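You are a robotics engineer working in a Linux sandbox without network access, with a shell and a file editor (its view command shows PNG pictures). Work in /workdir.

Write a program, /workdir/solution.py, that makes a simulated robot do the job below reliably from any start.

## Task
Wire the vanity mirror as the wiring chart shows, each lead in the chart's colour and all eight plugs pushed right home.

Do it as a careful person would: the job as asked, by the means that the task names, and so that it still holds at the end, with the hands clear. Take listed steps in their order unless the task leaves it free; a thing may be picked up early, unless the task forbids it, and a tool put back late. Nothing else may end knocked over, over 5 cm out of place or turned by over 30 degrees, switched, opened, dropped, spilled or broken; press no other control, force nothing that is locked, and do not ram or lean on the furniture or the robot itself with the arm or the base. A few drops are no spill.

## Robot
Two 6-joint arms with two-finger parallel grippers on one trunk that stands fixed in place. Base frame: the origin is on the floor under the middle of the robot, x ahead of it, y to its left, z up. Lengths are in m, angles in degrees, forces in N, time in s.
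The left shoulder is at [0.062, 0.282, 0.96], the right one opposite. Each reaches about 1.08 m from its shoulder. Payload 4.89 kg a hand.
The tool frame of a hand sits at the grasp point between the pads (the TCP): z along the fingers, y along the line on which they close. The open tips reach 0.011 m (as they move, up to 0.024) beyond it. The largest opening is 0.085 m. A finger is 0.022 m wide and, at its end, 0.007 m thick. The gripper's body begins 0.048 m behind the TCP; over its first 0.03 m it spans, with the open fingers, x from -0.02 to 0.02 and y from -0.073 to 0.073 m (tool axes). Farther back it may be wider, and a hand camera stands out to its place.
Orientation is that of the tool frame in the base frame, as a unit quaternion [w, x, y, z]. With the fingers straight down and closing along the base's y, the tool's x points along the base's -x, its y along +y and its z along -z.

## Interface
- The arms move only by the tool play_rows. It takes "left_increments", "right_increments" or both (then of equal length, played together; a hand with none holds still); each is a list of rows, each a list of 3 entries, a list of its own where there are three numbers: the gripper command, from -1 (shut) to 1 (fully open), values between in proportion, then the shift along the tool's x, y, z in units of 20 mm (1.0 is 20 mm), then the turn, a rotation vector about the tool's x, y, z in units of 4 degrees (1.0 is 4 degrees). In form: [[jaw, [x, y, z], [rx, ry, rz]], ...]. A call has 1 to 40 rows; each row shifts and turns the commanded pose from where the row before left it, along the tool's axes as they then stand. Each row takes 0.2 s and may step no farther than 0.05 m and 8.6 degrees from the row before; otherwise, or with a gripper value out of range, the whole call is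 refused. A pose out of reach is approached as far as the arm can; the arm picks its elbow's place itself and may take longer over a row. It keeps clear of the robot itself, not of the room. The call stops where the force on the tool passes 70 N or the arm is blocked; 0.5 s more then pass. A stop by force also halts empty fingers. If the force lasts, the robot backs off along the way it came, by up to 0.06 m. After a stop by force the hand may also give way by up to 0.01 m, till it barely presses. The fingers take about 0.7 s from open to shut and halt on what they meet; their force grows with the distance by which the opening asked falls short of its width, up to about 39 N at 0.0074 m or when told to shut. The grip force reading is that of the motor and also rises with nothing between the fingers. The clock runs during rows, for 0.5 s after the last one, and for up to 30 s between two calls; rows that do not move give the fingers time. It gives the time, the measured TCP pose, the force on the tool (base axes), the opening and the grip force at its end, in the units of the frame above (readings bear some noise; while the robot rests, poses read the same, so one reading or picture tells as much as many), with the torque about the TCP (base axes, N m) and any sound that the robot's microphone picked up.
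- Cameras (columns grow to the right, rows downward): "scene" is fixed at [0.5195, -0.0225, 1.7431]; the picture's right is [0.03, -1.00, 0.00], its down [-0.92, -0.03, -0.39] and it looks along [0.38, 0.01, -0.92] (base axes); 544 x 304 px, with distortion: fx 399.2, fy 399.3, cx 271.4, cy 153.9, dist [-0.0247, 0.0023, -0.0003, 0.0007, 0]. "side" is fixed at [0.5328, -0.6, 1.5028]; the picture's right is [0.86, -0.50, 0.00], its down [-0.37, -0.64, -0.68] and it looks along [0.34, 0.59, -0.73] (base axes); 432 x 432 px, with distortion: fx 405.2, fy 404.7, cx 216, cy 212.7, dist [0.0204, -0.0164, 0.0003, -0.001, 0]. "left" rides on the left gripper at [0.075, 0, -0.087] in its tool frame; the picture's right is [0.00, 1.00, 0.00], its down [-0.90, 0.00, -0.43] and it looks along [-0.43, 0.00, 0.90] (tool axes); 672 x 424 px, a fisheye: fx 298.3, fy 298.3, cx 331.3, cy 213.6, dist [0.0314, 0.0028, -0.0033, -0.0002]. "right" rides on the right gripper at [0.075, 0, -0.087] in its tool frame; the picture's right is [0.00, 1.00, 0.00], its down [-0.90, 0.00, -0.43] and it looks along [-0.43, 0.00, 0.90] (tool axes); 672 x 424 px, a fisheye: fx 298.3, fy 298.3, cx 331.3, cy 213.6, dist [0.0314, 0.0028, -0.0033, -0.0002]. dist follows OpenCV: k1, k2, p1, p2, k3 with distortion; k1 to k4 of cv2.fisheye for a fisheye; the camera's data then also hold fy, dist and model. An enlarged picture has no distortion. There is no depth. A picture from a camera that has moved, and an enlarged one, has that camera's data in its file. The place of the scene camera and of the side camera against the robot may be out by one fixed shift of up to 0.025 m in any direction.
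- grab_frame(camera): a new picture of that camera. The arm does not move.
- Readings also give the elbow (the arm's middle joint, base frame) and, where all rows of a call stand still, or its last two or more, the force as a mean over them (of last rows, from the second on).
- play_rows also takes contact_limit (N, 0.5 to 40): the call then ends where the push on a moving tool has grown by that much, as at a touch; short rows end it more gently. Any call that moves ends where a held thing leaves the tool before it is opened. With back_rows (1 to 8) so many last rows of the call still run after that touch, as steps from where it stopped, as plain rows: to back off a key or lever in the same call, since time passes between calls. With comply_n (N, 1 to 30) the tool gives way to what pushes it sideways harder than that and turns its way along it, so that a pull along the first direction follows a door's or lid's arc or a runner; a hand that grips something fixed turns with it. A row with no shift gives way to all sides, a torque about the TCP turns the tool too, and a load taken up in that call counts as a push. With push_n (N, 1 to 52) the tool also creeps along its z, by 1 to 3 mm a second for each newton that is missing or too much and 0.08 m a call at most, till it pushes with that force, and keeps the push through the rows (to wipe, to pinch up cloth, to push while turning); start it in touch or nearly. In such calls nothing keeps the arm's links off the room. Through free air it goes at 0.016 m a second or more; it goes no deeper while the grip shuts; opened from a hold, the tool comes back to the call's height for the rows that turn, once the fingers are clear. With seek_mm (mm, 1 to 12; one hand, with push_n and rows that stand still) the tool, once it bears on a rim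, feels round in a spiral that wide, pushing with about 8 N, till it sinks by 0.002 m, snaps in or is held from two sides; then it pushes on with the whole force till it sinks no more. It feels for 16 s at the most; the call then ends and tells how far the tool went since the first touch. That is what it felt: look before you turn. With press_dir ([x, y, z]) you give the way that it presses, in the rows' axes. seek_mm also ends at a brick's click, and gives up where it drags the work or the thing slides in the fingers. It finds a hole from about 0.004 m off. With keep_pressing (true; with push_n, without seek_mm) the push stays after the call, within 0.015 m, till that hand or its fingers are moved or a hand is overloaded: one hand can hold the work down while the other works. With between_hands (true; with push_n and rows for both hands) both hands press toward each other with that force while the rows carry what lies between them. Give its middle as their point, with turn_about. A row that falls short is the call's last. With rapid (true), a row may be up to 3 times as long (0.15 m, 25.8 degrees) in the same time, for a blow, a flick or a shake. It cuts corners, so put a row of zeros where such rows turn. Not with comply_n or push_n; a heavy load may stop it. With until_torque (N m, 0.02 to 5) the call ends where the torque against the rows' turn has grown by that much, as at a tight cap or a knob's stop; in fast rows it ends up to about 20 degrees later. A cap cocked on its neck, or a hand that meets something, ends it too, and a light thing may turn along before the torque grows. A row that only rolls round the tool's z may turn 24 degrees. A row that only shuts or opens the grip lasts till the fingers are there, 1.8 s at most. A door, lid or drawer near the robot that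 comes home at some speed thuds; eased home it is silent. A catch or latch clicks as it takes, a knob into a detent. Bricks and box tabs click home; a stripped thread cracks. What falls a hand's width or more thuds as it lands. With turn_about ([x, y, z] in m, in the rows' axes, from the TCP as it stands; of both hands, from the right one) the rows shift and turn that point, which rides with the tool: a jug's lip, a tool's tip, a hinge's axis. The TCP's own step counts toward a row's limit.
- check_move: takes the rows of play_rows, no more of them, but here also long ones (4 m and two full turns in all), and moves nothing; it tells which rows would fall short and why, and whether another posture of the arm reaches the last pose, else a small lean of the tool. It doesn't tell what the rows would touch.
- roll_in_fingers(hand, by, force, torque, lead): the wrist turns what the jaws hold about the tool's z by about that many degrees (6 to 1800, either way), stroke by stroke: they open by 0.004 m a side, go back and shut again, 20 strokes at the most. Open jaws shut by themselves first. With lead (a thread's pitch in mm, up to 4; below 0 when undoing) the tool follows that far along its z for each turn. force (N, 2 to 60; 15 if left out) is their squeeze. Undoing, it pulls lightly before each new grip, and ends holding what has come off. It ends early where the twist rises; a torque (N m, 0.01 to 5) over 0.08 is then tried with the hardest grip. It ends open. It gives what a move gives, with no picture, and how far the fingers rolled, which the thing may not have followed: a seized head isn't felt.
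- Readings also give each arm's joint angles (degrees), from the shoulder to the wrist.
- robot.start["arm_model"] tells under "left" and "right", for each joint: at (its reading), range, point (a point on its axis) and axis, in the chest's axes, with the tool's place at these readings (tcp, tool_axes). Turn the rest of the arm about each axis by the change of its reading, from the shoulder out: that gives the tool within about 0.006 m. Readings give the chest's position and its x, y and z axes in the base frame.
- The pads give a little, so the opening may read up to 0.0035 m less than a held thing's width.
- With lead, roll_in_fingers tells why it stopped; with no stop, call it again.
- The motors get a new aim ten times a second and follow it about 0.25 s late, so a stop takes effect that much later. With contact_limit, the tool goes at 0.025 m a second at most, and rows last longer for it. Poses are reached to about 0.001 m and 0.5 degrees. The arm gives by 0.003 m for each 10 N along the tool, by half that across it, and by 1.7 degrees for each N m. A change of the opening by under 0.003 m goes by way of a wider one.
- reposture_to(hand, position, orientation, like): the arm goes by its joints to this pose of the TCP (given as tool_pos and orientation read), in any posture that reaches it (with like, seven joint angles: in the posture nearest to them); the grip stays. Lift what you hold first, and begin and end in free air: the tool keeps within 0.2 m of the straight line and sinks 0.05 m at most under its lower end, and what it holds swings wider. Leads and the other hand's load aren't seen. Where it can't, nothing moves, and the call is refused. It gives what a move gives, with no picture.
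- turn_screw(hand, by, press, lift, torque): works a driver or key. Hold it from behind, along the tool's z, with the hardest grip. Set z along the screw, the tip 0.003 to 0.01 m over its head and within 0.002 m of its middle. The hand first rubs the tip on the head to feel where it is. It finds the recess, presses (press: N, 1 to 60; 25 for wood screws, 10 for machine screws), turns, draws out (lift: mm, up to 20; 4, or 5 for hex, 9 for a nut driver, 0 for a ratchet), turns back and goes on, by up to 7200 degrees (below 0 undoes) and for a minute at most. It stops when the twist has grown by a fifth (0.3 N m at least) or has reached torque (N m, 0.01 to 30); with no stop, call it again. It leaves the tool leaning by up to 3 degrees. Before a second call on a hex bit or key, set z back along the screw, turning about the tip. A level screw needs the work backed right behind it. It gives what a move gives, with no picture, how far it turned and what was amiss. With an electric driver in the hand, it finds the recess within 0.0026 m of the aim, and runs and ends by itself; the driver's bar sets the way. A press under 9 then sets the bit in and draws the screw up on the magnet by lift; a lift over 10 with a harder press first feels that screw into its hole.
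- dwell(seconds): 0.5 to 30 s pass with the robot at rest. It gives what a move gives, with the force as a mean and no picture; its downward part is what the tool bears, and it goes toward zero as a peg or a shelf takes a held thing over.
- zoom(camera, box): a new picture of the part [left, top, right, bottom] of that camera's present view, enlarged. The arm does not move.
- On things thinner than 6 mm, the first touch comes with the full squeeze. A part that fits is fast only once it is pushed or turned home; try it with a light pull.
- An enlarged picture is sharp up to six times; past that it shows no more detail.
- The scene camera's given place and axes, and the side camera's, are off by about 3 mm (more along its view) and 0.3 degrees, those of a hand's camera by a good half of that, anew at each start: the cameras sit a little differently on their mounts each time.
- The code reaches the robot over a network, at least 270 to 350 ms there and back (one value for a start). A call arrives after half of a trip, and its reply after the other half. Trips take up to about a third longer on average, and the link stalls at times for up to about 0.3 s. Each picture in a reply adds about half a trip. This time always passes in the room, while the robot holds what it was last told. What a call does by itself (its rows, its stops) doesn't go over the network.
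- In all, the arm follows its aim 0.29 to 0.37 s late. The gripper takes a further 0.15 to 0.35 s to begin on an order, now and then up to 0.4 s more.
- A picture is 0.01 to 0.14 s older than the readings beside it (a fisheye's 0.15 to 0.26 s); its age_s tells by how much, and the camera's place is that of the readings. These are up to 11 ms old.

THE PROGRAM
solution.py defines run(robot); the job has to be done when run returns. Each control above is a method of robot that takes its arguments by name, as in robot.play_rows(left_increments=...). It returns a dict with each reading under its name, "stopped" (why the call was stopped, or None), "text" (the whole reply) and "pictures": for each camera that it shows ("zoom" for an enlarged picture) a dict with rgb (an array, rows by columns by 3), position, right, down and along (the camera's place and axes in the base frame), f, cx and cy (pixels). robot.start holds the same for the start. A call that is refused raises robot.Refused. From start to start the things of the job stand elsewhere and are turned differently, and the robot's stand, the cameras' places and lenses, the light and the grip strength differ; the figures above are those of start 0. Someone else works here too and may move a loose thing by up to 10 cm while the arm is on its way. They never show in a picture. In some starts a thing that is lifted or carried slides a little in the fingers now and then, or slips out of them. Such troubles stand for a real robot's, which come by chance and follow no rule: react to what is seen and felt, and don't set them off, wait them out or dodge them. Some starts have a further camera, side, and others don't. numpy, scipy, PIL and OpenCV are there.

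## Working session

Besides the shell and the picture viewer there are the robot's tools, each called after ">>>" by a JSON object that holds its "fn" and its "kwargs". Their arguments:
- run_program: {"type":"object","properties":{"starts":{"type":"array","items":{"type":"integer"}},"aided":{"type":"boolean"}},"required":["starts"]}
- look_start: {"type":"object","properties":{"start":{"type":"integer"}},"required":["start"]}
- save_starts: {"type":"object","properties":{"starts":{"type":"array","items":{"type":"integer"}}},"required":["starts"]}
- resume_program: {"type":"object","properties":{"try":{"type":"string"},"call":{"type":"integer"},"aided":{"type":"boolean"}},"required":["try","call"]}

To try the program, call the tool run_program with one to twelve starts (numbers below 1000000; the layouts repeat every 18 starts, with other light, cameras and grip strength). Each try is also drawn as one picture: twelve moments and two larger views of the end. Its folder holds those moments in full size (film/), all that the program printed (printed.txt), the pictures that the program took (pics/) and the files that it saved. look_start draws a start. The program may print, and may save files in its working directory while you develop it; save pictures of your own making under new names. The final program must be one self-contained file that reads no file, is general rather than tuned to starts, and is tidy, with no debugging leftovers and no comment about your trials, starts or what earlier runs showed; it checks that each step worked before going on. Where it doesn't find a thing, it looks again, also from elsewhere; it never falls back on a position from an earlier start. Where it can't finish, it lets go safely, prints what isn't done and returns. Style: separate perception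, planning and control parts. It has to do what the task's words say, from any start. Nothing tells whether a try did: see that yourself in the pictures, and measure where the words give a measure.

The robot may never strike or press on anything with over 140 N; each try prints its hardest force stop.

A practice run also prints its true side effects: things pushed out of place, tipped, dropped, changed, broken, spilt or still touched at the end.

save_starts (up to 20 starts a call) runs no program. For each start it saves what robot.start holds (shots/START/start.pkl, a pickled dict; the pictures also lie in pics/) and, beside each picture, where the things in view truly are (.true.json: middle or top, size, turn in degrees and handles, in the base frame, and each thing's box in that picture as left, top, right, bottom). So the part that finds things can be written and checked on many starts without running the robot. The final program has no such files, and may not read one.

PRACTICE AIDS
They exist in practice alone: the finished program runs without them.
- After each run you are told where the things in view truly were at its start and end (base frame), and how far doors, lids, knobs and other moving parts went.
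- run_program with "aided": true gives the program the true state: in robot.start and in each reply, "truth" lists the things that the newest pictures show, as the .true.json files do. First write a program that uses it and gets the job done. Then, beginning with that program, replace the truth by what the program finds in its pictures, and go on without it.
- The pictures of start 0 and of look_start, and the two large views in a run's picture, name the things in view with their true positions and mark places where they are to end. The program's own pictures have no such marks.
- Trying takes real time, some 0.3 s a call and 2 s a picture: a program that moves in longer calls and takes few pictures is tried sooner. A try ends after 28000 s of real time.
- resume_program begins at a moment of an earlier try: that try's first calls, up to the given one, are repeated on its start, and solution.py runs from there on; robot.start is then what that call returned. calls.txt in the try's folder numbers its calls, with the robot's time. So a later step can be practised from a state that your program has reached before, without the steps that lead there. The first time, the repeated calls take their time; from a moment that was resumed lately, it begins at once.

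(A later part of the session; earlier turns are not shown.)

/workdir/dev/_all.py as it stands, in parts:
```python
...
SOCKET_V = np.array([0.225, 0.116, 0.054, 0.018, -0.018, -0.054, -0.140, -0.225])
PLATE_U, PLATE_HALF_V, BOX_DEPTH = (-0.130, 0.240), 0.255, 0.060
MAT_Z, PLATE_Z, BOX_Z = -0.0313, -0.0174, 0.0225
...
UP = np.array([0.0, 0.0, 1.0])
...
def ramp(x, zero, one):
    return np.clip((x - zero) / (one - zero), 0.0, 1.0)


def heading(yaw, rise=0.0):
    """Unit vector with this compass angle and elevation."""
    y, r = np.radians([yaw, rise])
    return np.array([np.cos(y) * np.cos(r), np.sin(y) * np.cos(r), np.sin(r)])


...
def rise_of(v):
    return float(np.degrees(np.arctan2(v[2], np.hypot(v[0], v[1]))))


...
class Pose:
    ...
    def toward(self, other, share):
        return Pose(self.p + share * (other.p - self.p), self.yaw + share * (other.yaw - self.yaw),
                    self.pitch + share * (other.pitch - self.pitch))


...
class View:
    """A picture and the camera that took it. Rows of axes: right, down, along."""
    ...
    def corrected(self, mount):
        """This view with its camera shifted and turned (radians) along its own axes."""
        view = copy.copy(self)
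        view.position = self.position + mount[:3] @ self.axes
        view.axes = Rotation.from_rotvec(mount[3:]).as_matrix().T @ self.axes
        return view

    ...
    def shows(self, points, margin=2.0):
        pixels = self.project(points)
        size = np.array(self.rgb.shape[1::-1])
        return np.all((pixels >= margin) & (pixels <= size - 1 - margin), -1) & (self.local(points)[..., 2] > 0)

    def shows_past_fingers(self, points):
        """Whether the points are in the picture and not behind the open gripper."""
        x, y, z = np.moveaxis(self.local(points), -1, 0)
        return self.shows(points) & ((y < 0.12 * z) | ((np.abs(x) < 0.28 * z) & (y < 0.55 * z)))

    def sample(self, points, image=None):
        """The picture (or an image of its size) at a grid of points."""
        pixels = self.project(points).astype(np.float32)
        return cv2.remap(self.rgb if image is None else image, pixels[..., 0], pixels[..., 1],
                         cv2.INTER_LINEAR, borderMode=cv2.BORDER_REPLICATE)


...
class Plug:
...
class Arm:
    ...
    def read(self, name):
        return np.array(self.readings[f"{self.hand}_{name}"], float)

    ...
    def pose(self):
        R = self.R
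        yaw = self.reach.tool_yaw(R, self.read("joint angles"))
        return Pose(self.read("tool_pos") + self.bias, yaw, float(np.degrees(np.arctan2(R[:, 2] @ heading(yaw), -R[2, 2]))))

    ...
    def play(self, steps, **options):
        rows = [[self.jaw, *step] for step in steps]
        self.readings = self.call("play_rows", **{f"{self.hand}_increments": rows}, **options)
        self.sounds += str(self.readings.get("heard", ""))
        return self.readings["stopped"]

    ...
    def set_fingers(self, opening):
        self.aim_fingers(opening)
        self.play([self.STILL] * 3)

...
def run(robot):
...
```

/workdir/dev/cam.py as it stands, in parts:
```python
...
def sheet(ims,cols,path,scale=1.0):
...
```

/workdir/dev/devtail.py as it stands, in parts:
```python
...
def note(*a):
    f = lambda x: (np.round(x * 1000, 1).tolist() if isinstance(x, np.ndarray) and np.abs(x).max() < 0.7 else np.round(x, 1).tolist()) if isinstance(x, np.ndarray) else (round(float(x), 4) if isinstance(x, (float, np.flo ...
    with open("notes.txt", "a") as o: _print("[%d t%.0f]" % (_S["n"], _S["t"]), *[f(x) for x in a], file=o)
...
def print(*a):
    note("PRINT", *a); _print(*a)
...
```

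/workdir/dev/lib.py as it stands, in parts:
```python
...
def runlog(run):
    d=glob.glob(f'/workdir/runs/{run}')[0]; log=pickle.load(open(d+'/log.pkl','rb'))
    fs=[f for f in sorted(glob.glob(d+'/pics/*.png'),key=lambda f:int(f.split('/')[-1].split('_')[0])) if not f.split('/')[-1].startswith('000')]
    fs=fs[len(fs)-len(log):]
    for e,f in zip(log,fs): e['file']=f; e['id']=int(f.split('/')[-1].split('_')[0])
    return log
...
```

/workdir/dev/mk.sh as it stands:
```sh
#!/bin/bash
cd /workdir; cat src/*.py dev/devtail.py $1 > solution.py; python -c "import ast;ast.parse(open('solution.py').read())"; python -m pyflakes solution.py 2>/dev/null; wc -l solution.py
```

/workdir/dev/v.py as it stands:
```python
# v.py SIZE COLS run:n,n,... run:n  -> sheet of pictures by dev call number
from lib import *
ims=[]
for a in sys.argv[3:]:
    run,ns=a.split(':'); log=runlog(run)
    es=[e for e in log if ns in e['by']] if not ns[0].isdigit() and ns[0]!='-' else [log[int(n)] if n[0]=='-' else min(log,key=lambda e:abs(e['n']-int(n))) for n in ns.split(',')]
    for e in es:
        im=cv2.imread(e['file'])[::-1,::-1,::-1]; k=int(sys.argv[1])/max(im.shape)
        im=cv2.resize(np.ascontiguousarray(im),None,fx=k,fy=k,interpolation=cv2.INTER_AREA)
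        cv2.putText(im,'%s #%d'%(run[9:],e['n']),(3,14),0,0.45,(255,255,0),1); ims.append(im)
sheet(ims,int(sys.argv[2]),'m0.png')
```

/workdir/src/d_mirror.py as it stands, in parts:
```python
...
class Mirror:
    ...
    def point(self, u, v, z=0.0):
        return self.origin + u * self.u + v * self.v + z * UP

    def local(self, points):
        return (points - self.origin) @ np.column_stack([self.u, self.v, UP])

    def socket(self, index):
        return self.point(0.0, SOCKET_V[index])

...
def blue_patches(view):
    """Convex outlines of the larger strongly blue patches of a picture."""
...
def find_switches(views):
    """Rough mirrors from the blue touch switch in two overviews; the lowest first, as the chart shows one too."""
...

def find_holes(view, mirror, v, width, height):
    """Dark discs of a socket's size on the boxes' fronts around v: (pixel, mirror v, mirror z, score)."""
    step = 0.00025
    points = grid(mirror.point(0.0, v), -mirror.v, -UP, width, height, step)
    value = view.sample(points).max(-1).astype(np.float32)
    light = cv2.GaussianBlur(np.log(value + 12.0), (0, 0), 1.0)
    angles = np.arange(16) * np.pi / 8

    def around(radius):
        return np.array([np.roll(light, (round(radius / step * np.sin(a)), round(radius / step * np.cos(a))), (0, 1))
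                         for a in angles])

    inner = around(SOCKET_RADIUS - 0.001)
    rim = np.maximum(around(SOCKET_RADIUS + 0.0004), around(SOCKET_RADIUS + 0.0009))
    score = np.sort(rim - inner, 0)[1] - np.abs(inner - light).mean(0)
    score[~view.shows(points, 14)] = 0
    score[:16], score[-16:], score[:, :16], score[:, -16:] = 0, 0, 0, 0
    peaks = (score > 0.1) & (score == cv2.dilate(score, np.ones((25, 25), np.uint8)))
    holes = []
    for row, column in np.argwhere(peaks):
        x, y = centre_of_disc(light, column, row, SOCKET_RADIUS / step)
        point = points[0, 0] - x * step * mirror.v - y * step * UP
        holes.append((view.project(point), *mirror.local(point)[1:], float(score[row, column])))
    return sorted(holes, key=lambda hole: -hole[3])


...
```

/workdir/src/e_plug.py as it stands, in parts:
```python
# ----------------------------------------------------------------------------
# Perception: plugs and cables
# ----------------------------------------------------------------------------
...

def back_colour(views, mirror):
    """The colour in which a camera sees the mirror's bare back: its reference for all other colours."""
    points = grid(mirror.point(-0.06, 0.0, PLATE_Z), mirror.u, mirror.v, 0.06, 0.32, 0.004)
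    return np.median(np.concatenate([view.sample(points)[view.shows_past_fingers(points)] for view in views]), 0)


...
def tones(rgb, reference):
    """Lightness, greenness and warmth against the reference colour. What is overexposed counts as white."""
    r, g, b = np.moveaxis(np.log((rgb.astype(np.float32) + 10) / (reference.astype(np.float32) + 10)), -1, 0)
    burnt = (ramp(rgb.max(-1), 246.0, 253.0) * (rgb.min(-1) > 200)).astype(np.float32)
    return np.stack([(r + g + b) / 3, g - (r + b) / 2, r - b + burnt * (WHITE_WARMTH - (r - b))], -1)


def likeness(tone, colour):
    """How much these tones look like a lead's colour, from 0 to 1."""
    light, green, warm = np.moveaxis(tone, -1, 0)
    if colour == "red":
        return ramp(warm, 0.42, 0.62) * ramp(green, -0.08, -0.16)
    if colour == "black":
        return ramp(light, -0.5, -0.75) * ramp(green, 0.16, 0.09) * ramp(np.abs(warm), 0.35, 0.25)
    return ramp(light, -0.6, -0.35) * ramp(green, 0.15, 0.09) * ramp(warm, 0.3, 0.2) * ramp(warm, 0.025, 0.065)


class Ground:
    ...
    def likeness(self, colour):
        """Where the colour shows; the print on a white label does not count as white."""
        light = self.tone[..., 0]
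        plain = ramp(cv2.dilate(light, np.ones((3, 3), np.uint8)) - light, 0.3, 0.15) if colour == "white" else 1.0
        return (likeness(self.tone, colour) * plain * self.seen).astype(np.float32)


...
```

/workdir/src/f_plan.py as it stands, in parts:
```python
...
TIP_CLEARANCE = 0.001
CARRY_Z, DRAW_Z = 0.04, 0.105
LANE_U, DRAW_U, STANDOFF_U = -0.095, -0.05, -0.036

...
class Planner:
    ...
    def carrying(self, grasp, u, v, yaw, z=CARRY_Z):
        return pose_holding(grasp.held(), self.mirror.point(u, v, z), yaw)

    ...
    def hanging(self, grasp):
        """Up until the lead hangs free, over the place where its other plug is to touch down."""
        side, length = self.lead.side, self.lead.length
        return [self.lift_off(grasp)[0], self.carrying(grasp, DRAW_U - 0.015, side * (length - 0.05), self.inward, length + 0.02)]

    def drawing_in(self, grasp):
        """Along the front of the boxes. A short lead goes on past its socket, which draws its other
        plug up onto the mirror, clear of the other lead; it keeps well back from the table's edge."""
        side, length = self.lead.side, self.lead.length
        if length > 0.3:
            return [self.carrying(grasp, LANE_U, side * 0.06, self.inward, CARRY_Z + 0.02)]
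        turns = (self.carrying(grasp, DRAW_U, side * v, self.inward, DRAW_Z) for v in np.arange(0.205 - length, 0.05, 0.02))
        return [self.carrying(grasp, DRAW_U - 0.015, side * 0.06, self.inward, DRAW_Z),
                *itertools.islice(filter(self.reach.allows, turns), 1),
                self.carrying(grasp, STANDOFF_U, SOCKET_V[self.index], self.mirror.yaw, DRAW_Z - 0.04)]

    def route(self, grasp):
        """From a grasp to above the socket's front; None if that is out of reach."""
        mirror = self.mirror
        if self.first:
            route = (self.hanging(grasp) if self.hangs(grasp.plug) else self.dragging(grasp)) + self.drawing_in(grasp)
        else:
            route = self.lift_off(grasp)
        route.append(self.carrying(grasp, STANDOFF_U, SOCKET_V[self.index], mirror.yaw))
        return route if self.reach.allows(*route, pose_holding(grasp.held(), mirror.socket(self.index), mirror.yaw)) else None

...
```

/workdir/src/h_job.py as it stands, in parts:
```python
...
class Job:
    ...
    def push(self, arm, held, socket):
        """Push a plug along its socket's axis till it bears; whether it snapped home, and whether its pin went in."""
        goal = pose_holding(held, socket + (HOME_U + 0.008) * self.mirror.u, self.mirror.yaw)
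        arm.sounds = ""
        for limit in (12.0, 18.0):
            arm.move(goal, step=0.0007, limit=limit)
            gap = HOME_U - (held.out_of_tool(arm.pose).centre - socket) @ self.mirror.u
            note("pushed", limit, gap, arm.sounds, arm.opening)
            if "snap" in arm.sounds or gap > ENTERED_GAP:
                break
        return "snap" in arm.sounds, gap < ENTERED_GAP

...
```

```bash
cd /workdir && for s in 36 52; do grep -B5 -A1 "anew" runs/018_start$s/notes.txt | cut -c1-110; echo; done; grep -h -B1 -E "plan .* (DEMISTER HEAT|DRIVER OUT)" runs/017_*/notes.txt | grep measured | cut -c1-70; cd dev; python - <<'E'
from lib import *
import subprocess
a=[]
for r,n in (('018_start36',172),('018_start52',169)):
    ns=[e['n'] for e in runlog(r) if 'survey' in e['by'] and e['n']<n][-6:-4]+[e['n'] for e in runlog(r) if 'survey' in e['by'] and e['n']>n][:1]
    a.append(r+':'+','.join(map(str,ns)))
subprocess.run(['python','v.py','380','3',*a])
E
```

```text
[147 t387] in hand [2.1, 0.0, 2.2] 0.8298 False
[147 t387] socket [0.0, 0.0, 0.0]
[152 t400] pushed 12.0 0.0043  0.0114
[153 t404] pushed 18.0 0.0006 snap 0.0114
[157 t410] seat SWITCH HEAT 0.0009 0.0003 0.8989
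[169 t454] lay anew SWITCH HEAT
[175 t472] picked 0.0121 0.0001 44.6

[94 t236] measured [-58.1, 191.3, -11.4] 43.7737 -0.3528 0 0.6662
[158 t416] measured [-80.1, -221.6, -11.4] -40.9669 -0.3437 0 0.8308
[77 t185] measured [-59.3, 190.6, -11.4] 56.4432 -0.4263 0 0.6929
[141 t365] measured [-98.3, -226.7, -11.4] -51.0813 -0.1304 0 0.8352
[90 t229] measured [-67.2, 195.7, -11.4] 46.6208 -0.2186 0 0.7003
[159 t420] measured [-100.4, -226.6, -11.4] -53.4748 -0.1435 0 0.8332
[98 t237] measured [-58.7, 191.3, -11.4] 43.1713 -0.4078 0 0.6731
[195 t485] measured [-36.5, -196.2, -11.4] -19.7752 -0.4476 0 0.8214
[96 t241] measured [-42.6, 190.7, -11.4] 42.3903 -0.3493 0 0.6906
[166 t435] measured [-100.0, -225.4, -11.4] -53.1613 -0.352 0 0.8289
[98 t242] measured [-54.5, 192.1, -11.4] 44.7135 -0.2519 0 0.6715
[191 t492] measured [-82.3, -218.8, -11.4] -41.8286 -0.2581 0 0.8246
[75 t184] measured [-64.7, 206.7, -11.4] 54.6479 -0.2088 0 0.6763
[168 t433] measured [-68.4, -215.5, -11.4] -36.7427 -0.3141 0 0.8274
[95 t243] measured [-75.9, 193.7, -11.4] 41.9707 -0.1926 0 0.6798
```

View /workdir/dev/m0.png

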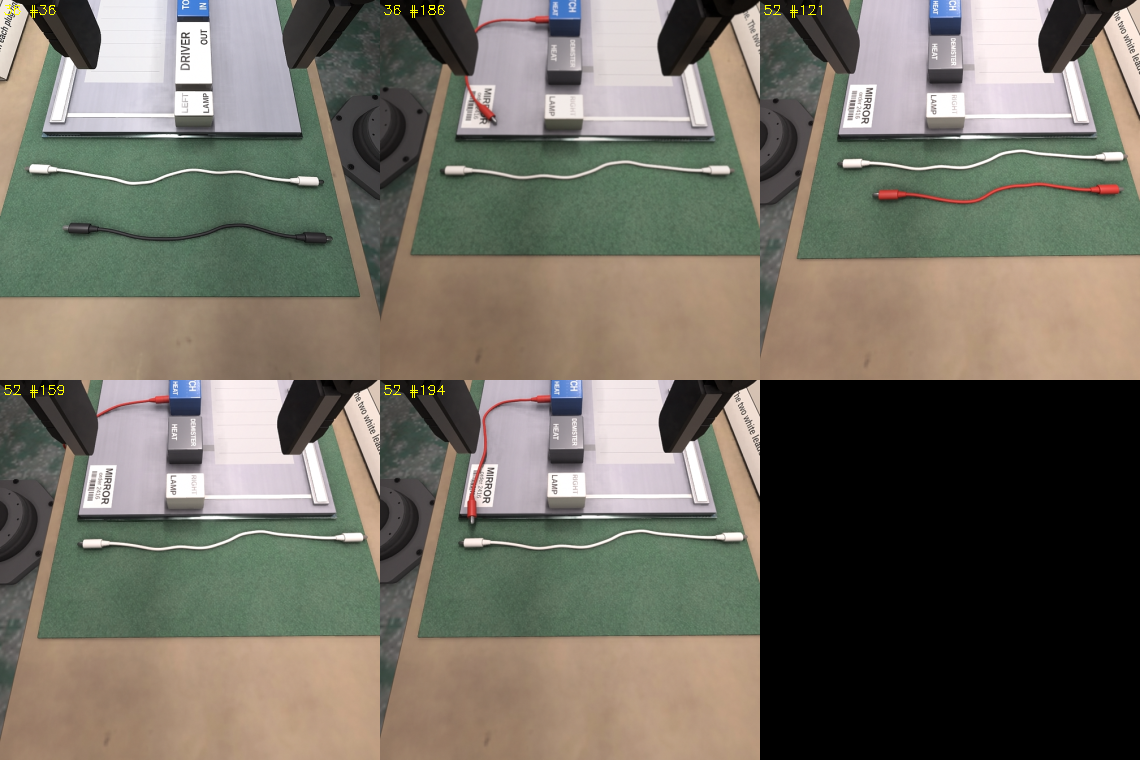

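```bash
cd /workdir && python - <<'E'
p='src/f_plan.py'; s=open(p).read()
s=s.replace('CARRY_Z, DRAW_Z = 0.04, 0.105','CARRY_Z, DRAW_Z = 0.04, 0.085').replace('-0.095, -0.05, -0.036','-0.095, -0.045, -0.036')
old=s[s.index('        turns = (self.carrying(grasp, DRAW_U'):s.index('    def route(')]
s=s.replace(old,'''        turns = (self.carrying(grasp, DRAW_U, side * v, self.inward, DRAW_Z) for v in np.arange(0.2 - length, 0.1, 0.02))
        return [*itertools.islice(filter(self.reach.allows, turns), 1),
                self.carrying(grasp, STANDOFF_U, SOCKET_V[self.index], self.mirror.yaw, DRAW_Z - 0.03)]

''')
s=s.replace('self.carrying(grasp, DRAW_U - 0.015, side * (length - 0.05)','self.carrying(grasp, DRAW_U, side * (length - 0.05)')
open(p,'w').write(s)
p='src/h_job.py'; s=open(p).read()
s=s.replace("for limit in (12.0, 18.0):","for limit in (15.0, 19.0):")
open(p,'w').write(s)
E
cat > dev/faults.py <<'E'


# ---- dev only: injected faults ----
_F = {"rng": None, "drops": 0, "skews": 0, "moved": 0}
_init3 = Job.__init__
def _init4(s, r):
    _init3(s, r); _F["rng"] = np.random.default_rng(int(abs(r.start["left_tool_pos"][0] * 1e4 + r.start["right_tool_pos"][1] * 1e7)) + int(r.start["pictures"]["left"]["rgb"].sum() % 1000))
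Job.__init__ = _init4
_carry = Job.carry
def carry(s, arm, route):
    g = _F["rng"]
    if _F["drops"] < 4 and g.random() < 0.3:
        _F["drops"] += 1; k = int(g.integers(1, len(route)))
        _carry(s, arm, route[:k] + [route[k - 1].toward(route[k], g.random())])
        note("FAULT drop", s.mirror.local(arm.pose.p), arm.pose.yaw)
        arm.set_fingers(0.03); arm.play([arm.STILL] * 3); arm.set_fingers(0.0)
        route = route[k:]
    _carry(s, arm, route)
Job.carry = carry
_measure = Job.measure_plug
def measure_plug(s, arm, rough, yaw):
    p = _measure(s, arm, rough, yaw); g = _F["rng"]
    if _F["skews"] < 3 and g.random() < 0.25:
        _F["skews"] += 1; d, r, z = g.uniform(-0.003, 0.003), g.uniform(-14, 14), g.uniform(0, 0.003)
        note("FAULT skew", d, r, z)
        p = Plug(p.colour, p.centre + d * p.axis + z * UP, heading(p.yaw, rise_of(p.axis) + r), p.score)
    return p
Job.measure_plug = measure_plug
_advance = Job.advance
def advance(s, lead, n):
    g = _F["rng"]
    if not _F["moved"] and g.random() < 0.08:
        _F["moved"] = 1; d = np.array([g.uniform(-0.02, 0.02), g.uniform(-0.07, 0.07), 0]); note("FAULT mirror", d)
        s.mirror = Mirror(s.mirror.origin + d, s.mirror.yaw + g.uniform(-3, 3))
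    _advance(s, lead, n)
Job.advance = advance
E
bash dev/mk.sh dev/faults.py; rm -rf runs/00[2-9]* runs/010* runs/011* runs/012*
```

```text
1401 solution.py
```

>>> {"fn": "run_program", "kwargs": {"starts": [38,40,45,46,51,53], "aided": true}}

```text
start 38: the program ran to its end; ended at 1373 s after 524 calls; force stops 0; side effects: none; picture: runs/019_start38/film.png
truly, at the start (base frame, m): black lead middle [0.828, 0.396, 0.746]; black plug middle [0.688, 0.398, 0.749], turned -91.0 degrees; black plug middle [0.969, 0.394, 0.749], turned -91.0 degrees; white lead middle [0.815, 0.358, 0.746]; white plug middle [0.639, 0.355, 0.749], turned -89.0 degrees; white plug middle [0.991, 0.362, 0.749], turned -89.0 degrees; red lead middle [0.806, -0.33, 0.746]; red plug middle [0.666, -0.319, 0.749], turned -95.0 degrees; red plug middle [0.946, -0.341, 0.749], turned -95.0 degrees; white lead middle [0.815, -0.285, 0.746]; white plug middle [0.64, -0.271, 0.749], turned -94.0 degrees; white plug middle [0.99, -0.298, 0.749], turned -94.0 degrees; vanity mirror back middle [0.803, 0.041, 0.77], turned -90.0 degrees
truly, at the end (base frame, m): black lead middle [0.662, 0.121, 0.765]; black plug middle [0.736, 0.158, 0.774], turned 90.0 degrees; black plug middle [0.736, 0.095, 0.774], turned -89.0 degrees; white lead middle [0.657, 0.173, 0.766]; white plug middle [0.735, 0.06, 0.774], turned 90.0 degrees; white plug middle [0.737, 0.267, 0.773], turned -90.0 degrees; red lead middle [0.66, -0.046, 0.765]; red plug middle [0.735, -0.012, 0.774], turned 89.0 degrees; red plug middle [0.735, -0.098, 0.774], turned -90.0 degrees; white lead middle [0.654, -0.077, 0.766]; white plug middle [0.735, 0.024, 0.774], turned 90.0 degrees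; white plug middle [0.734, -0.183, 0.774], turned -90.0 degrees
SWITCH IN to DRIVER OUT: the fingers do not hold a plug
SWITCH IN to DRIVER OUT: the black plug is not where it was seen
SWITCH IN to DRIVER OUT: the fingers do not hold a plug
SWITCH IN to DRIVER OUT: the fingers do not hold a plug
All eight plugs are home.

start 40: the program ran to its end; ended at 13461 s after 6744 calls; force stops 0; side effects: none; picture: runs/019_start40/film.png
truly, at the start (base frame, m): black lead middle [0.85, 0.383, 0.746]; black plug middle [0.71, 0.38, 0.749], turned -89.0 degrees; black plug middle [0.991, 0.386, 0.749], turned -89.0 degrees; white lead middle [0.868, 0.28, 0.746]; white plug middle [0.693, 0.295, 0.749], turned -95.0 degrees; white plug middle [1.043, 0.266, 0.749], turned -95.0 degrees; red lead middle [0.859, -0.337, 0.746]; red plug middle [0.727, -0.387, 0.749], turned -67.0 degrees; red plug middle [0.992, -0.288, 0.749], turned -70.0 degrees; white lead middle [0.871, -0.324, 0.75]; white plug middle [0.695, -0.322, 0.749], turned 91.0 degrees; white plug middle [1.047, -0.334, 0.749], turned 83.0 degrees
truly, at the end (base frame, m): black lead middle [0.734, 0.055, 0.766]; black plug middle [0.808, 0.093, 0.774], turned 90.0 degrees; black plug middle [0.807, 0.031, 0.773], turned -89.0 degrees; white lead middle [0.783, 0.128, 0.766]; white plug middle [0.807, -0.004, 0.773], turned 89.0 degrees; white plug middle [0.873, 0.267, 0.751], turned -45.0 degrees; red lead middle [0.732, -0.11, 0.765]; red plug middle [0.807, -0.077, 0.774], turned 89.0 degrees; red plug middle [0.807, -0.163, 0.774], turned -90.0 degrees; white lead middle [0.678, -0.131, 0.751]; white plug middle [0.741, -0.002, 0.763], turned 100.0 degrees;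 white plug middle [0.688, -0.302, 0.749], turned -176.0 degrees
 R to RIGHT LAMP: the mirror was not found
SWITCH LAMP R to RIGHT LAMP: the mirror was not found
SWITCH LAMP R to RIGHT LAMP: the mirror was not found
SWITCH LAMP R to RIGHT LAMP: the mirror was not found
SWITCH LAMP R to RIGHT LAMP: the mirror was not found
SWITCH LAMP R to RIGHT LAMP: the mirror was not found
SWITCH LAMP R to RIGHT LAMP: the mirror was not found
SWITCH LAMP R to RIGHT LAMP: the mirror was not found
SWITCH IN to DRIVER OUT: the black plug is not where it was seen
SWITCH IN to DRIVER OUT: the mirror was not found
SWITCH IN to DRIVER OUT: the mirror was not found
SWITCH IN to DRIVER OUT: the mirror was not found
SWITCH IN to DRIVER OUT: the mirror was not found
SWITCH IN to DRIVER OUT: the mirror was not found
SWITCH IN to DRIVER OUT: the mirror was not found
SWITCH IN to DRIVER OUT: the mirror was not found
SWITCH IN to DRIVER OUT: the mirror was not found
SWITCH HEAT to DEMISTER HEAT: the red plug is not where it was seen
SWITCH HEAT to DEMISTER HEAT: the mirror was not found
SWITCH HEAT to DEMISTER HEAT: the mirror was not found
SWITCH HEAT to DEMISTER HEAT: the mirror was not found
SWITCH HEAT to DEMISTER HEAT: the mirror was not found
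SWITCH HEAT to DEMISTER HEAT: the mirror was not found
SWITCH HEAT to DEMISTER HEAT: the mirror was not found
SWITCH HEAT to DEMISTER HEAT: the mirror was not found
SWITCH HEAT to DEMISTER HEAT: the mirror was not found
SWITCH LAMP L to LEFT LAMP: the socket SWITCH LAMP L is not seen
SWITCH LAMP L to LEFT LAMP: the mirror was not found
SWITCH LAMP L to LEFT LAMP: the mirror was not found
SWITCH LAMP L to LEFT LAMP: the mirror was not found
SWITCH LAMP L to LEFT LAMP: the mirror was not found
SWITCH LAMP L to LEFT LAMP: the mirror was not found
SWITCH LAMP L to LEFT LAMP: the mirror was not found
SWITCH LAMP L to LEFT LAMP: the mirror was not found
SWITCH LAMP L to LEFT LAMP: the mirror was not found
SWITCH LAMP R to RIGHT LAMP: the socket SWITCH LAMP R is not seen
SWITCH LAMP R to RIGHT LAMP: the mirror was not found
SWITCH LAMP R to RIGHT LAMP: the mirror was not found
SWITCH LAMP R to RIGHT LAMP: the mirror was not found
SWITCH LAMP R to RIGHT LAMP: the mirror was not found
SWITCH LAMP R to RIGHT LAMP: the mirror was not found
SWITCH LAMP R to RIGHT LAMP: the mirror was not found
SWITCH LAMP R to RIGHT LAMP: the mirror was not found
SWITCH LAMP R to RIGHT LAMP: the mirror was not found
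Not plugged in: LEFT LAMP, DRIVER OUT, SWITCH IN, SWITCH LAMP L, SWITCH LAMP R, SWITCH HEAT, DEMISTER HEAT, RIGHT LAMP

start 45: the program ran to its end; ended at 1084 s after 438 calls; force stops 0; side effects: none; picture: runs/019_start45/film.png
truly, at the start (base frame, m): black lead middle [0.815, 0.319, 0.746]; black plug middle [0.675, 0.324, 0.749], turned -92.0 degrees; black plug middle [0.956, 0.315, 0.749], turned -92.0 degrees; white lead middle [0.817, 0.266, 0.746]; white plug middle [0.641, 0.268, 0.749], turned -90.0 degrees; white plug middle [0.992, 0.264, 0.749], turned -91.0 degrees; red lead middle [0.832, -0.412, 0.746]; red plug middle [0.692, -0.425, 0.749], turned -85.0 degrees; red plug middle [0.973, -0.4, 0.749], turned -85.0 degrees; white lead middle [0.829, -0.317, 0.746]; white plug middle [0.654, -0.305, 0.749], turned -94.0 degrees; white plug middle [1.004, -0.328, 0.749], turned -94.0 degrees; vanity mirror back middle [0.81, -0.026, 0.77], turned -90.0 degrees
truly, at the end (base frame, m): black lead middle [0.668, 0.046, 0.769]; black plug middle [0.743, 0.027, 0.774], turned 92.0 degrees; black plug middle [0.742, 0.09, 0.774], turned 91.0 degrees; white lead middle [0.666, 0.109, 0.769]; white plug middle [0.743, -0.008, 0.774], turned 90.0 degrees; white plug middle [0.742, 0.199, 0.773], turned -91.0 degrees; red lead middle [0.668, -0.114, 0.765]; red plug middle [0.743, -0.08, 0.774], turned 90.0 degrees; red plug middle [0.744, -0.166, 0.774], turned -89.0 degrees; white lead middle [0.663, -0.146, 0.766]; white plug middle [0.743, -0.044, 0.774], turned 90.0 degrees; white plug middle [0.744, -0.251, 0.774], turned -89.0 degrees
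SWITCH HEAT to DEMISTER HEAT: the fingers do not hold a plug
All eight plugs are home.

start 46: the program ran to its end; ended at 1452 s after 579 calls; force stops 0; side effects: none; picture: runs/019_start46/film.png
truly, at the start (base frame, m): black lead middle [0.817, 0.186, 0.746]; black plug middle [0.677, 0.183, 0.749], turned -89.0 degrees; black plug middle [0.958, 0.19, 0.749], turned -89.0 degrees; white lead middle [0.829, 0.124, 0.746]; white plug middle [0.654, 0.136, 0.749], turned -94.0 degrees; white plug middle [1.005, 0.113, 0.749], turned -94.0 degrees; red lead middle [0.826, -0.513, 0.746]; red plug middle [0.687, -0.536, 0.749], turned -80.0 degrees; red plug middle [0.965, -0.489, 0.749], turned -80.0 degrees; white lead middle [0.82, -0.455, 0.746]; white plug middle [0.644, -0.455, 0.749], turned -90.0 degrees; white plug middle [0.996, -0.455, 0.749], turned -90.0 degrees; vanity mirror back middle [0.803, -0.177, 0.77], turned -90.0 degrees
truly, at the end (base frame, m): black lead middle [0.658, -0.085, 0.764]; black plug middle [0.736, -0.123, 0.774], turned 91.0 degrees; black plug middle [0.735, -0.061, 0.774], turned -90.0 degrees; white lead middle [0.657, -0.046, 0.765]; white plug middle [0.736, -0.159, 0.774], turned 90.0 degrees; white plug middle [0.734, 0.048, 0.773], turned -90.0 degrees; red lead middle [0.662, -0.264, 0.765]; red plug middle [0.736, -0.231, 0.774], turned 90.0 degrees; red plug middle [0.737, -0.317, 0.774], turned -89.0 degrees; white lead middle [0.656, -0.298, 0.766]; white plug middle [0.736, -0.195, 0.774], turned 90.0 degrees; white plug middle [0.738, -0.402, 0.774], turned -90.0 degrees
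SWITCH IN to DRIVER OUT: the fingers do not hold a plug
SWITCH HEAT to DEMISTER HEAT: the fingers do not hold a plug
SWITCH HEAT to DEMISTER HEAT: the socket DEMISTER HEAT is not seen
SWITCH LAMP R to RIGHT LAMP: the fingers do not hold a plug
All eight plugs are home.

start 51: the program ran to its end; ended at 1543 s after 607 calls; force stops 0; side effects: none; picture: runs/019_start51/film.png
truly, at the start (base frame, m): black lead middle [0.947, 0.338, 0.746]; black plug middle [0.807, 0.346, 0.749], turned -93.0 degrees; black plug middle [1.088, 0.331, 0.749], turned -93.0 degrees; white lead middle [0.917, 0.288, 0.746]; white plug middle [0.746, 0.331, 0.749], turned -104.0 degrees; white plug middle [1.087, 0.246, 0.749], turned -104.0 degrees; red lead middle [0.944, -0.413, 0.746]; red plug middle [0.804, -0.42, 0.749], turned -87.0 degrees; red plug middle [1.085, -0.406, 0.749], turned -87.0 degrees; white lead middle [0.918, -0.387, 0.746]; white plug middle [0.743, -0.404, 0.749], turned -85.0 degrees; white plug middle [1.093, -0.371, 0.749], turned -85.0 degrees
truly, at the end (base frame, m): black lead middle [0.785, 0.036, 0.771]; black plug middle [0.841, 0.007, 0.774], turned 89.0 degrees; black plug middle [0.842, 0.07, 0.775], turned 86.0 degrees; white lead middle [0.767, 0.09, 0.769]; white plug middle [0.84, -0.029, 0.775], turned 88.0 degrees; white plug middle [0.845, 0.178, 0.774], turned -92.0 degrees; red lead middle [0.763, -0.133, 0.765]; red plug middle [0.839, -0.101, 0.774], turned 89.0 degrees; red plug middle [0.837, -0.187, 0.774], turned -91.0 degrees; white lead middle [0.757, -0.166, 0.766]; white plug middle [0.839, -0.065, 0.774], turned 89.0 degrees; white plug middle [0.835, -0.272, 0.774], turned -91.0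 degrees
SWITCH IN to DRIVER OUT: the fingers do not hold a plug
SWITCH IN to DRIVER OUT: the plug is not home in SWITCH IN
SWITCH IN to DRIVER OUT: the fingers do not hold a plug
SWITCH LAMP L to LEFT LAMP: the fingers do not hold a plug
All eight plugs are home.

start 53: the program ran to its end; ended at 875 s after 337 calls; force stops 0; side effects: none; picture: runs/019_start53/film.png
truly, at the start (base frame, m): black lead middle [0.827, 0.288, 0.746]; black plug middle [0.686, 0.281, 0.749], turned -87.0 degrees; black plug middle [0.967, 0.294, 0.749], turned -87.0 degrees; white lead middle [0.82, 0.205, 0.746]; white plug middle [0.644, 0.205, 0.749], turned -90.0 degrees; white plug middle [0.996, 0.205, 0.749], turned -90.0 degrees; red lead middle [0.8, -0.476, 0.747]; red plug middle [0.665, -0.443, 0.749], turned -108.0 degrees; red plug middle [0.941, -0.485, 0.749], turned -87.0 degrees; white lead middle [0.834, -0.444, 0.746]; white plug middle [0.663, -0.484, 0.749], turned -78.0 degrees; white plug middle [1.006, -0.407, 0.749], turned -78.0 degrees; vanity mirror back middle [0.81, -0.084, 0.77], turned -90.0 degrees
truly, at the end (base frame, m): black lead middle [0.665, 0.003, 0.765]; black plug middle [0.743, -0.03, 0.774], turned 91.0 degrees; black plug middle [0.743, 0.033, 0.773], turned -92.0 degrees; white lead middle [0.665, 0.05, 0.767]; white plug middle [0.743, -0.065, 0.774], turned 90.0 degrees; white plug middle [0.743, 0.142, 0.774], turned -91.0 degrees; red lead middle [0.667, -0.171, 0.765]; red plug middle [0.742, -0.137, 0.774], turned 89.0 degrees; red plug middle [0.742, -0.223, 0.774], turned -90.0 degrees; white lead middle [0.661, -0.202, 0.766]; white plug middle [0.743, -0.101, 0.774], turned 90.0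 degrees; white plug middle [0.742, -0.308, 0.774], turned -90.0 degrees
All eight plugs are home.
```

```bash
cd /workdir; for d in runs/019_*; do echo == $d; grep -E "FAULT|PRINT|HEARD|nudged|anew" $d/notes.txt | sed 's/PRINT SWITCH [A-Z ]* to/!/' | cut -c1-110; done
```

```text
== runs/019_start38
[38 t78] FAULT skew -0.0001 13.8738 0.0014
[49 t110] FAULT drop [-53.0, 266.0, 58.9] 44.8781
[53 t121] ! DRIVER OUT: the fingers do not hold a plug
[63 t138] FAULT mirror [3.4, 29.7, 0.0]
[72 t161] ! DRIVER OUT: the black plug is not where it was seen
[171 t426] FAULT drop [-50.6, 184.6, 59.8] 38.4696
[175 t437] ! DRIVER OUT: the fingers do not hold a plug
[190 t470] FAULT skew 0.0002 -0.2401 0.0021
[203 t502] FAULT drop [-49.4, 208.6, 59.8] 53.9404
[207 t510] ! DRIVER OUT: the fingers do not hold a plug
[215 t523] lay anew SWITCH IN
[225 t546] HEARD pop
[361 t938] FAULT skew 0.0011 11.0329 0.0009
[524 t1373] PRINT All eight plugs are home.
== runs/019_start40
[80 t194] FAULT drop [-40.4, 53.3, 75.7] -0.452
[84 t201] ! DRIVER OUT: the fingers do not hold a plug
[120 t282] FAULT drop [-47.2, -67.8, 103.9] -86.2563
[124 t290] ! DRIVER OUT: the fingers do not hold a plug
[242 t597] FAULT skew 0.0003 -1.0316 0.0019
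[365 t907] FAULT mirror [-18.2, 31.1, 0.0]
[373 t929] FAULT skew -0.0006 -0.8021 0.0002
[373 t929] lay anew SWITCH LAMP L
[383 t955] ! LEFT LAMP: the fingers do not hold a plug
[516 t1209] ! LEFT LAMP: the mirror was not found
[646 t1460] ! LEFT LAMP: the mirror was not found
[776 t1711] ! LEFT LAMP: the mirror was not found
[906 t1963] ! LEFT LAMP: the mirror was not found
[1036 t2211] ! LEFT LAMP: the mirror was not found
[1166 t2461] ! LEFT LAMP: the mirror was not found
[1296 t2714] ! LEFT LAMP: the mirror was not found
[1306 t2740] FAULT skew -0.0018 12.1402 0.0018
[1350 t2854] ! RIGHT LAMP: the socket SWITCH LAMP R is not seen
[1483 t3108] ! RIGHT LAMP: the mirror was not found
[1614 t3363] ! RIGHT LAMP: the mirror was not found
[1745 t3621] ! RIGHT LAMP: the mirror was not found
[1876 t3878] ! RIGHT LAMP: the mirror was not found
[2007 t4136] ! RIGHT LAMP: the mirror was not found
[2138 t4393] ! RIGHT LAMP: the mirror was not found
[2269 t4647] ! RIGHT LAMP: the mirror was not found
[2400 t4902] ! RIGHT LAMP: the mirror was not found
[2434 t4978] ! DRIVER OUT: the black plug is not where it was seen
[2564 t5235] ! DRIVER OUT: the mirror was not found
[2694 t5482] ! DRIVER OUT: the mirror was not found
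[2824 t5733] ! DRIVER OUT: the mirror was not found
[2954 t5983] ! DRIVER OUT: the mirror was not found
[3084 t6235] ! DRIVER OUT: the mirror was not found
[3214 t6487] ! DRIVER OUT: the mirror was not found
[3344 t6740] ! DRIVER OUT: the mirror was not found
[3474 t6991] ! DRIVER OUT: the mirror was not found
[3485 t7017] ! DEMISTER HEAT: the red plug is not where it was seen
[3615 t7271] ! DEMISTER HEAT: the mirror was not found
[3746 t7528] ! DEMISTER HEAT: the mirror was not found
[3877 t7784] ! DEMISTER HEAT: the mirror was not found
[4008 t8039] ! DEMISTER HEAT: the mirror was not found
[4139 t8300] ! DEMISTER HEAT: the mirror was not found
[4270 t8557] ! DEMISTER HEAT: the mirror was not found
[4401 t8811] ! DEMISTER HEAT: the mirror was not found
[4532 t9067] ! DEMISTER HEAT: the mirror was not found
[4571 t9195] ! LEFT LAMP: the socket SWITCH LAMP L is not seen
[4704 t9454] ! LEFT LAMP: the mirror was not found
[4834 t9706] ! LEFT LAMP: the mirror was not found
[4964 t9957] ! LEFT LAMP: the mirror was not found
[5094 t10207] ! LEFT LAMP: the mirror was not found
[5224 t10460] ! LEFT LAMP: the mirror was not found
[5354 t10713] ! LEFT LAMP: the mirror was not found
[5484 t10962] ! LEFT LAMP: the mirror was not found
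[5614 t11215] ! LEFT LAMP: the mirror was not found
[5672 t11374] ! RIGHT LAMP: the socket SWITCH LAMP R is not seen
[5805 t11629] ! RIGHT LAMP: the mirror was not found
[5936 t11884] ! RIGHT LAMP: the mirror was not found
[6067 t12140] ! RIGHT LAMP: the mirror was not found
[6198 t12398] ! RIGHT LAMP: the mirror was not found
[6329 t12653] ! RIGHT LAMP: the mirror was not found
[6460 t12906] ! RIGHT LAMP: the mirror was not found
[6591 t13161] ! RIGHT LAMP: the mirror was not found
[6722 t13414] ! RIGHT LAMP: the mirror was not found
[6744 t13460] PRINT Not plugged in: LEFT LAMP, DRIVER OUT, SWITCH IN, SWITCH LAMP L, SWITCH LAMP R, SWITCH HEA
== runs/019_start45
[60 t136] FAULT skew 0.0022 -12.0793 0.0024
[148 t358] FAULT skew 0.0001 -6.0136 0.0025
[214 t540] FAULT drop [-57.0, -212.0, 59.6] -32.3377
[218 t548] ! DEMISTER HEAT: the fingers do not hold a plug
[305 t765] FAULT skew -0.0006 -8.8053 0.0011
[438 t1084] PRINT All eight plugs are home.
== runs/019_start46
[48 t112] FAULT drop [-71.6, 115.5, 80.5] -89.4378
[49 t114] HEARD thud
[52 t126] ! DRIVER OUT: the fingers do not hold a plug
[99 t246] FAULT skew 0.0016 -12.1799 0.0006
[174 t430] FAULT skew 0.0027 4.2371 0.0015
[221 t557] FAULT drop [-48.9, -182.5, 60.5] -17.5078
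[225 t566] ! DEMISTER HEAT: the fingers do not hold a plug
[233 t578] FAULT mirror [17.3, -44.1, 0.0]
[259 t641] ! DEMISTER HEAT: the socket DEMISTER HEAT is not seen
[304 t728] lay anew SWITCH HEAT
[316 t754] HEARD pop
[502 t1270] FAULT skew 0.0016 13.9436 0.0026
[515 t1301] FAULT drop [30.7, -287.5, 60.0] -30.2848
[519 t1312] ! RIGHT LAMP: the fingers do not hold a plug
[579 t1451] PRINT All eight plugs are home.
== runs/019_start51
[30 t57] FAULT mirror [2.0, 3.0, 0.0]
[67 t165] FAULT drop [-46.3, 192.4, 59.8] -103.5039
[71 t172] ! DRIVER OUT: the fingers do not hold a plug
[89 t210] FAULT skew -0.0011 4.4719 0.0028
[123 t297] ! DRIVER OUT: the plug is not home in SWITCH IN
[164 t377] lay anew SWITCH IN
[174 t400] HEARD pop
[199 t490] FAULT skew 0.0006 -1.5722 0.0007
[213 t528] FAULT drop [-43.6, 144.9, 59.8] 26.1606
[217 t537] ! DRIVER OUT: the fingers do not hold a plug
[373 t942] FAULT drop [-108.5, 360.8, 59.4] -5.8468
[374 t944] HEARD thud
[377 t957] ! LEFT LAMP: the fingers do not hold a plug
[422 t1067] FAULT skew 0.002 11.4049 0.0012
[607 t1542] PRINT All eight plugs are home.
== runs/019_start53
[337 t875] PRINT All eight plugs are home.
```

```bash
cd /workdir/dev && cat > t13.py <<'E'
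from lib import *
run=sys.argv[1]; n0=int(sys.argv[2]); log=runlog(run)
true=Mirror(*[e for e in log if 'survey' in e['by']][0]['mirror'])
es=[e for e in log if e['n']>n0 and 'locate_mirror' in e['by']][:int(sys.argv[3])]
raw=lambda e: View(dict(e['pic'],rgb=cv2.imread(e['file'])[...,::-1].copy()))
i=0
while i<len(es):
    e=es[i]
    if 'picture' in e['by']:
        ms=find_switches([raw(e),raw(es[i+1])]); i+=2
        print('ROUGH',[(np.round(true.local(m.origin)*1000,1),round(m.yaw-true.yaw,2)) for m in ms]); rough=ms[0]; continue
    v=raw(e).corrected(e['mounts'][e['hand']]); i+=1
    f=lambda m,w:{k:(round((h[0][1]-SOCKET_V[k])*1000,1),round(h[0][2]*1000,1),round(h[0][3],2)) for k in range(8) if v.shows(m.socket(k)) for h in [find_holes(v,m,SOCKET_V[k],2*w+0.009,2*w+0.009)] if h}
    print(e['n'],e['hand'],'rough',f(rough,0.012),'| true',f(true,0.005))
E
timeout 500 python t13.py 019_start40 383 28 | sed 's/np.float64//g' | cut -c1-260
```

```text
ROUGH [(array([ 2.5, -7.8, -2.5]), 5.8), (array([467.7,  42.3, 127.3]), -1.45)]
400 right rough {4: ((8.4), (-0.1), 0.52)} | true {4: ((0.1), (-0.0), 0.52)}
402 right rough {} | true {7: ((-0.2), (-0.3), 0.67)}
404 right rough {} | true {4: ((0.9), (-0.8), 0.23)}
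406 right rough {} | true {}
408 right rough {4: ((7.6), (-1.9), 0.56)} | true {4: ((-0.3), (-0.1), 0.58)}
410 right rough {4: ((9.5), (0.6), 0.54)} | true {4: ((-0.1), (0.1), 0.53)}
413 left rough {4: ((7.3), (0.0), 0.47)} | true {4: ((-0.1), (0.1), 0.46)}
415 left rough {} | true {0: ((-0.1), (0.2), 0.32)}
417 left rough {} | true {}
419 left rough {} | true {}
421 left rough {} | true {0: ((-0.8), (0.8), 0.5), 2: ((-5.3), (2.7), 0.11)}
423 left rough {} | true {}
ROUGH [(array([ 4.8,  2.3, -5.6]), -5.59)]
431 right rough {4: ((-2.7), (3.8), 0.53)} | true {4: ((-0.0), (0.1), 0.51)}
433 right rough {6: ((6.7), (-4.1), 0.12)} | true {7: ((-0.2), (-0.0), 0.69)}
435 right rough {4: ((2.3), (2.2), 0.32)} | true {4: ((0.3), (-0.1), 0.38)}
437 right rough {} | true {}
439 right rough {4: ((-3.1), (2.6), 0.58)} | true {4: ((-0.2), (0.3), 0.58), 7: ((0.1), (0.7), 0.61)}
441 right rough {4: ((-1.4), (4.1), 0.54)} | true {4: ((0.1), (0.0), 0.54)}
444 left rough {4: ((-3.7), (3.4), 0.45)} | true {4: ((-0.4), (-0.2), 0.45)}
446 left rough {} | true {0: ((0.1), (0.1), 0.37)}
448 left rough {} | true {}
450 left rough {} | true {}
452 left rough {} | true {}
454 left rough {} | true {}
```

```bash
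cd /workdir && python - <<'E'
p='src/e_plug.py'; s=open(p).read()
a=s.index('def back_colour('); b=s.index('def likeness(')
colour=s[a:b]; s=s[:a]+s[b:]
s=s.replace("# Perception: plugs and cables","# Perception: plugs")
open(p,'w').write(s)
p='src/d_mirror.py'; s=open(p).read()
s=s.replace('def find_holes(',colour+'''def align_plate(views, mirror):
    """A rough mirror, turned and shifted until the colour of its back ends at its outline."""
    (front, rear), half = PLATE_U, PLATE_HALF_V
    rim = np.array([(u, v, way, 0.0) for u, way in ((front, -1.0), (rear, 1.0)) for v in np.linspace(-half, half, 25)]
                   + [(u, way * half, 0.0, way) for way in (-1.0, 1.0) for u in np.linspace(front, rear, 19)])
    tints = [tones(cv2.GaussianBlur(view.rgb, (0, 0), 1.0), back_colour(views, mirror))[..., 1:] for view in views]
    foreign = [ramp(np.abs(tint) @ [2.0, 1.0], 0.15, 0.4).astype(np.float32) for tint in tints]

    def score(model, reach):
        inner, outer = (model.point(*(rim[:, :2] + way * reach * rim[:, 2:]).T[..., None], PLATE_Z)[None] for way in (-1, 1))
        return sum(((view.sample(outer, image) - view.sample(inner, image)) * view.shows_past_fingers(outer)).sum()
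                   for view, image in zip(views, foreign))

    for reach, shifts, turns in ((0.008, (-0.008, 0.0, 0.008), np.arange(-9.0, 9.1, 1.0)),
                                 (0.004, np.arange(-0.006, 0.0061, 0.002), np.arange(-1.2, 1.21, 0.3))):
        trials = (Mirror(mirror.point(u, v), mirror.yaw + turn) for u, v, turn in itertools.product(shifts, shifts, turns))
        mirror = max(trials, key=lambda model: score(model, reach))
    return mirror


def find_holes(''',1)
open(p,'w').write(s)
E
cd dev; cat > t14.py <<'E'
from lib import *
import os
raw=lambda e: View(dict(e['pic'],rgb=cv2.imread(e['file'])[...,::-1].copy()))
for d in sorted(glob.glob('/workdir/runs/01[4689]*')):
    run=os.path.basename(d); log=runlog(run)
    true=Mirror(*[e for e in log if 'survey' in e['by']][0]['mirror'])
    es=[e for e in log if 'picture' in e['by']][:10]
    for a,b in zip(es[::2],es[1::2]):
        vs=[raw(a),raw(b)]; ms=find_switches(vs)
        if not ms: print(run,'none'); continue
        t=time.time(); m=align_plate(vs,ms[0])
        print(run,a['n'],np.round(true.local(ms[0].origin)*1000),round(ms[0].yaw-true.yaw,1),'->',np.round(true.local(m.origin)*1000),round(m.yaw-true.yaw,1),round(time.time()-t,1))
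E
timeout 550 python t14.py
```

```text
014_start1 3 [ 0. -3. -2.] 1.5 -> [-2. -1. -2.] -0.2 0.4
014_start10 3 [-3. -3.  0.] 3.1 -> [-1. -1.  0.] -0.2 0.4
014_start2 3 [-1.  1. -4.] -1.7 -> [-1. -1. -4.] -0.0 0.4
014_start4 3 [ 2. -3. -1.] 1.4 -> [-0. -1. -1.] 0.1 0.4
016_start21 none
016_start21 7 [ 2.  3. -2.] -4.5 -> [-1. -1. -2.] -0.4 0.4
016_start23 3 [ 0. -1. -3.] 6.4 -> [ 2.  1. -3.] 0.1 0.4
016_start24 3 [-0. -4. -2.] 5.5 -> [ 1. -0. -2.] -0.2 0.4
016_start25 3 [-1.  3.  1.] -3.1 -> [-1.  1.  1.] 0.2 0.4
016_start26 3 [-2. -2.  2.] 0.6 -> [-4. -2.  2.] -0.0 0.4
016_start27 3 [-1. -1. -3.] 2.6 -> [ 1. -1. -3.] 0.3 0.4
016_start29 3 [-4. -2. -2.] 2.7 -> [-4. -2. -2.] 0.3 0.4
016_start30 3 [ 0. -2. -6.] 4.4 -> [ 0.  2. -6.] 0.4 0.4
016_start31 3 [-2. -2.  2.] 2.8 -> [-4. -2.  2.] 0.2 0.4
016_start32 3 [-3.  0. -2.] 2.6 -> [-5.  2. -2.] -0.1 0.4
016_start33 3 [-2. -5. -0.] 6.7 -> [-1. -2. -0.] 0.3 0.4
016_start35 3 [-3. -1.  1.] 1.5 -> [-3.  3.  1.] -0.5 0.4
018_start36 none
018_start36 7 [ 2.  1. -2.] -5.6 -> [ 2. -3. -2.] -0.0 0.4
018_start52 3 [-0. -0. -2.] -2.4 -> [-2. -2. -2.] 0.2 0.4
019_start38 3 [-0. -4. -1.] 2.7 -> [ 2. -4. -1.] 0.3 0.4
019_start38 82 [-1. -4. -1.] 2.3 -> [ 1. -4. -1.] 0.3 0.4
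019_start40 3 [ 3. -6. -3.] 4.7 -> [ 1. -2. -3.] 0.3 0.4
019_start40 396 [ 2. -8. -2.] 5.8 -> [ 1. -4. -2.] 0.1 0.4
019_start40 427 [ 5.  2. -6.] -5.6 -> [ 2. -2. -6.] 0.1 0.4
019_start40 458 [ 3. -9. -3.] 5.3 -> [ 4. -3. -3.] 0.5 0.4
019_start40 489 [ 4. -4. -3.] 2.9 -> [ 4. -4. -3.] 0.5 0.4
019_start45 3 [-2.  2. -1.] -0.8 -> [-2.  0. -1.] 0.0 0.4
019_start46 3 [-2. -6. -1.] 3.5 -> [-0. -2. -1.] 0.1 0.4
019_start46 272 [-2. -6. -1.] 3.6 -> [ 0. -2. -1.] -0.0 0.4
019_start51 3 [ -6. -10.   0.] 5.9 -> [-7. -4.  0.] -1.2 0.4
019_start51 133 [-3. -5.  1.] -0.6 -> [-7. -3.  1.] -1.0 0.3
019_start53 3 [-3. -2. -0.] 1.7 -> [-3. -2. -0.] 0.1 0.4
```

```bash
cd /workdir/dev && cat > t15.py <<'E'
from lib import *
raw=lambda e: View(dict(e['pic'],rgb=cv2.imread(e['file'])[...,::-1].copy()))
ims=[]
for run in ('016_start21','018_start36'):
    for e in [e for e in runlog(run) if 'picture' in e['by']][:2]:
        v=raw(e); im=v.rgb.copy()
        for h in blue_patches(v): cv2.polylines(im,[h.astype(np.int32)],True,(255,255,0),1)
        ims.append(im)
sheet(ims,2,'m0.png')
E
python t15.py
```

```text
(no output)
```

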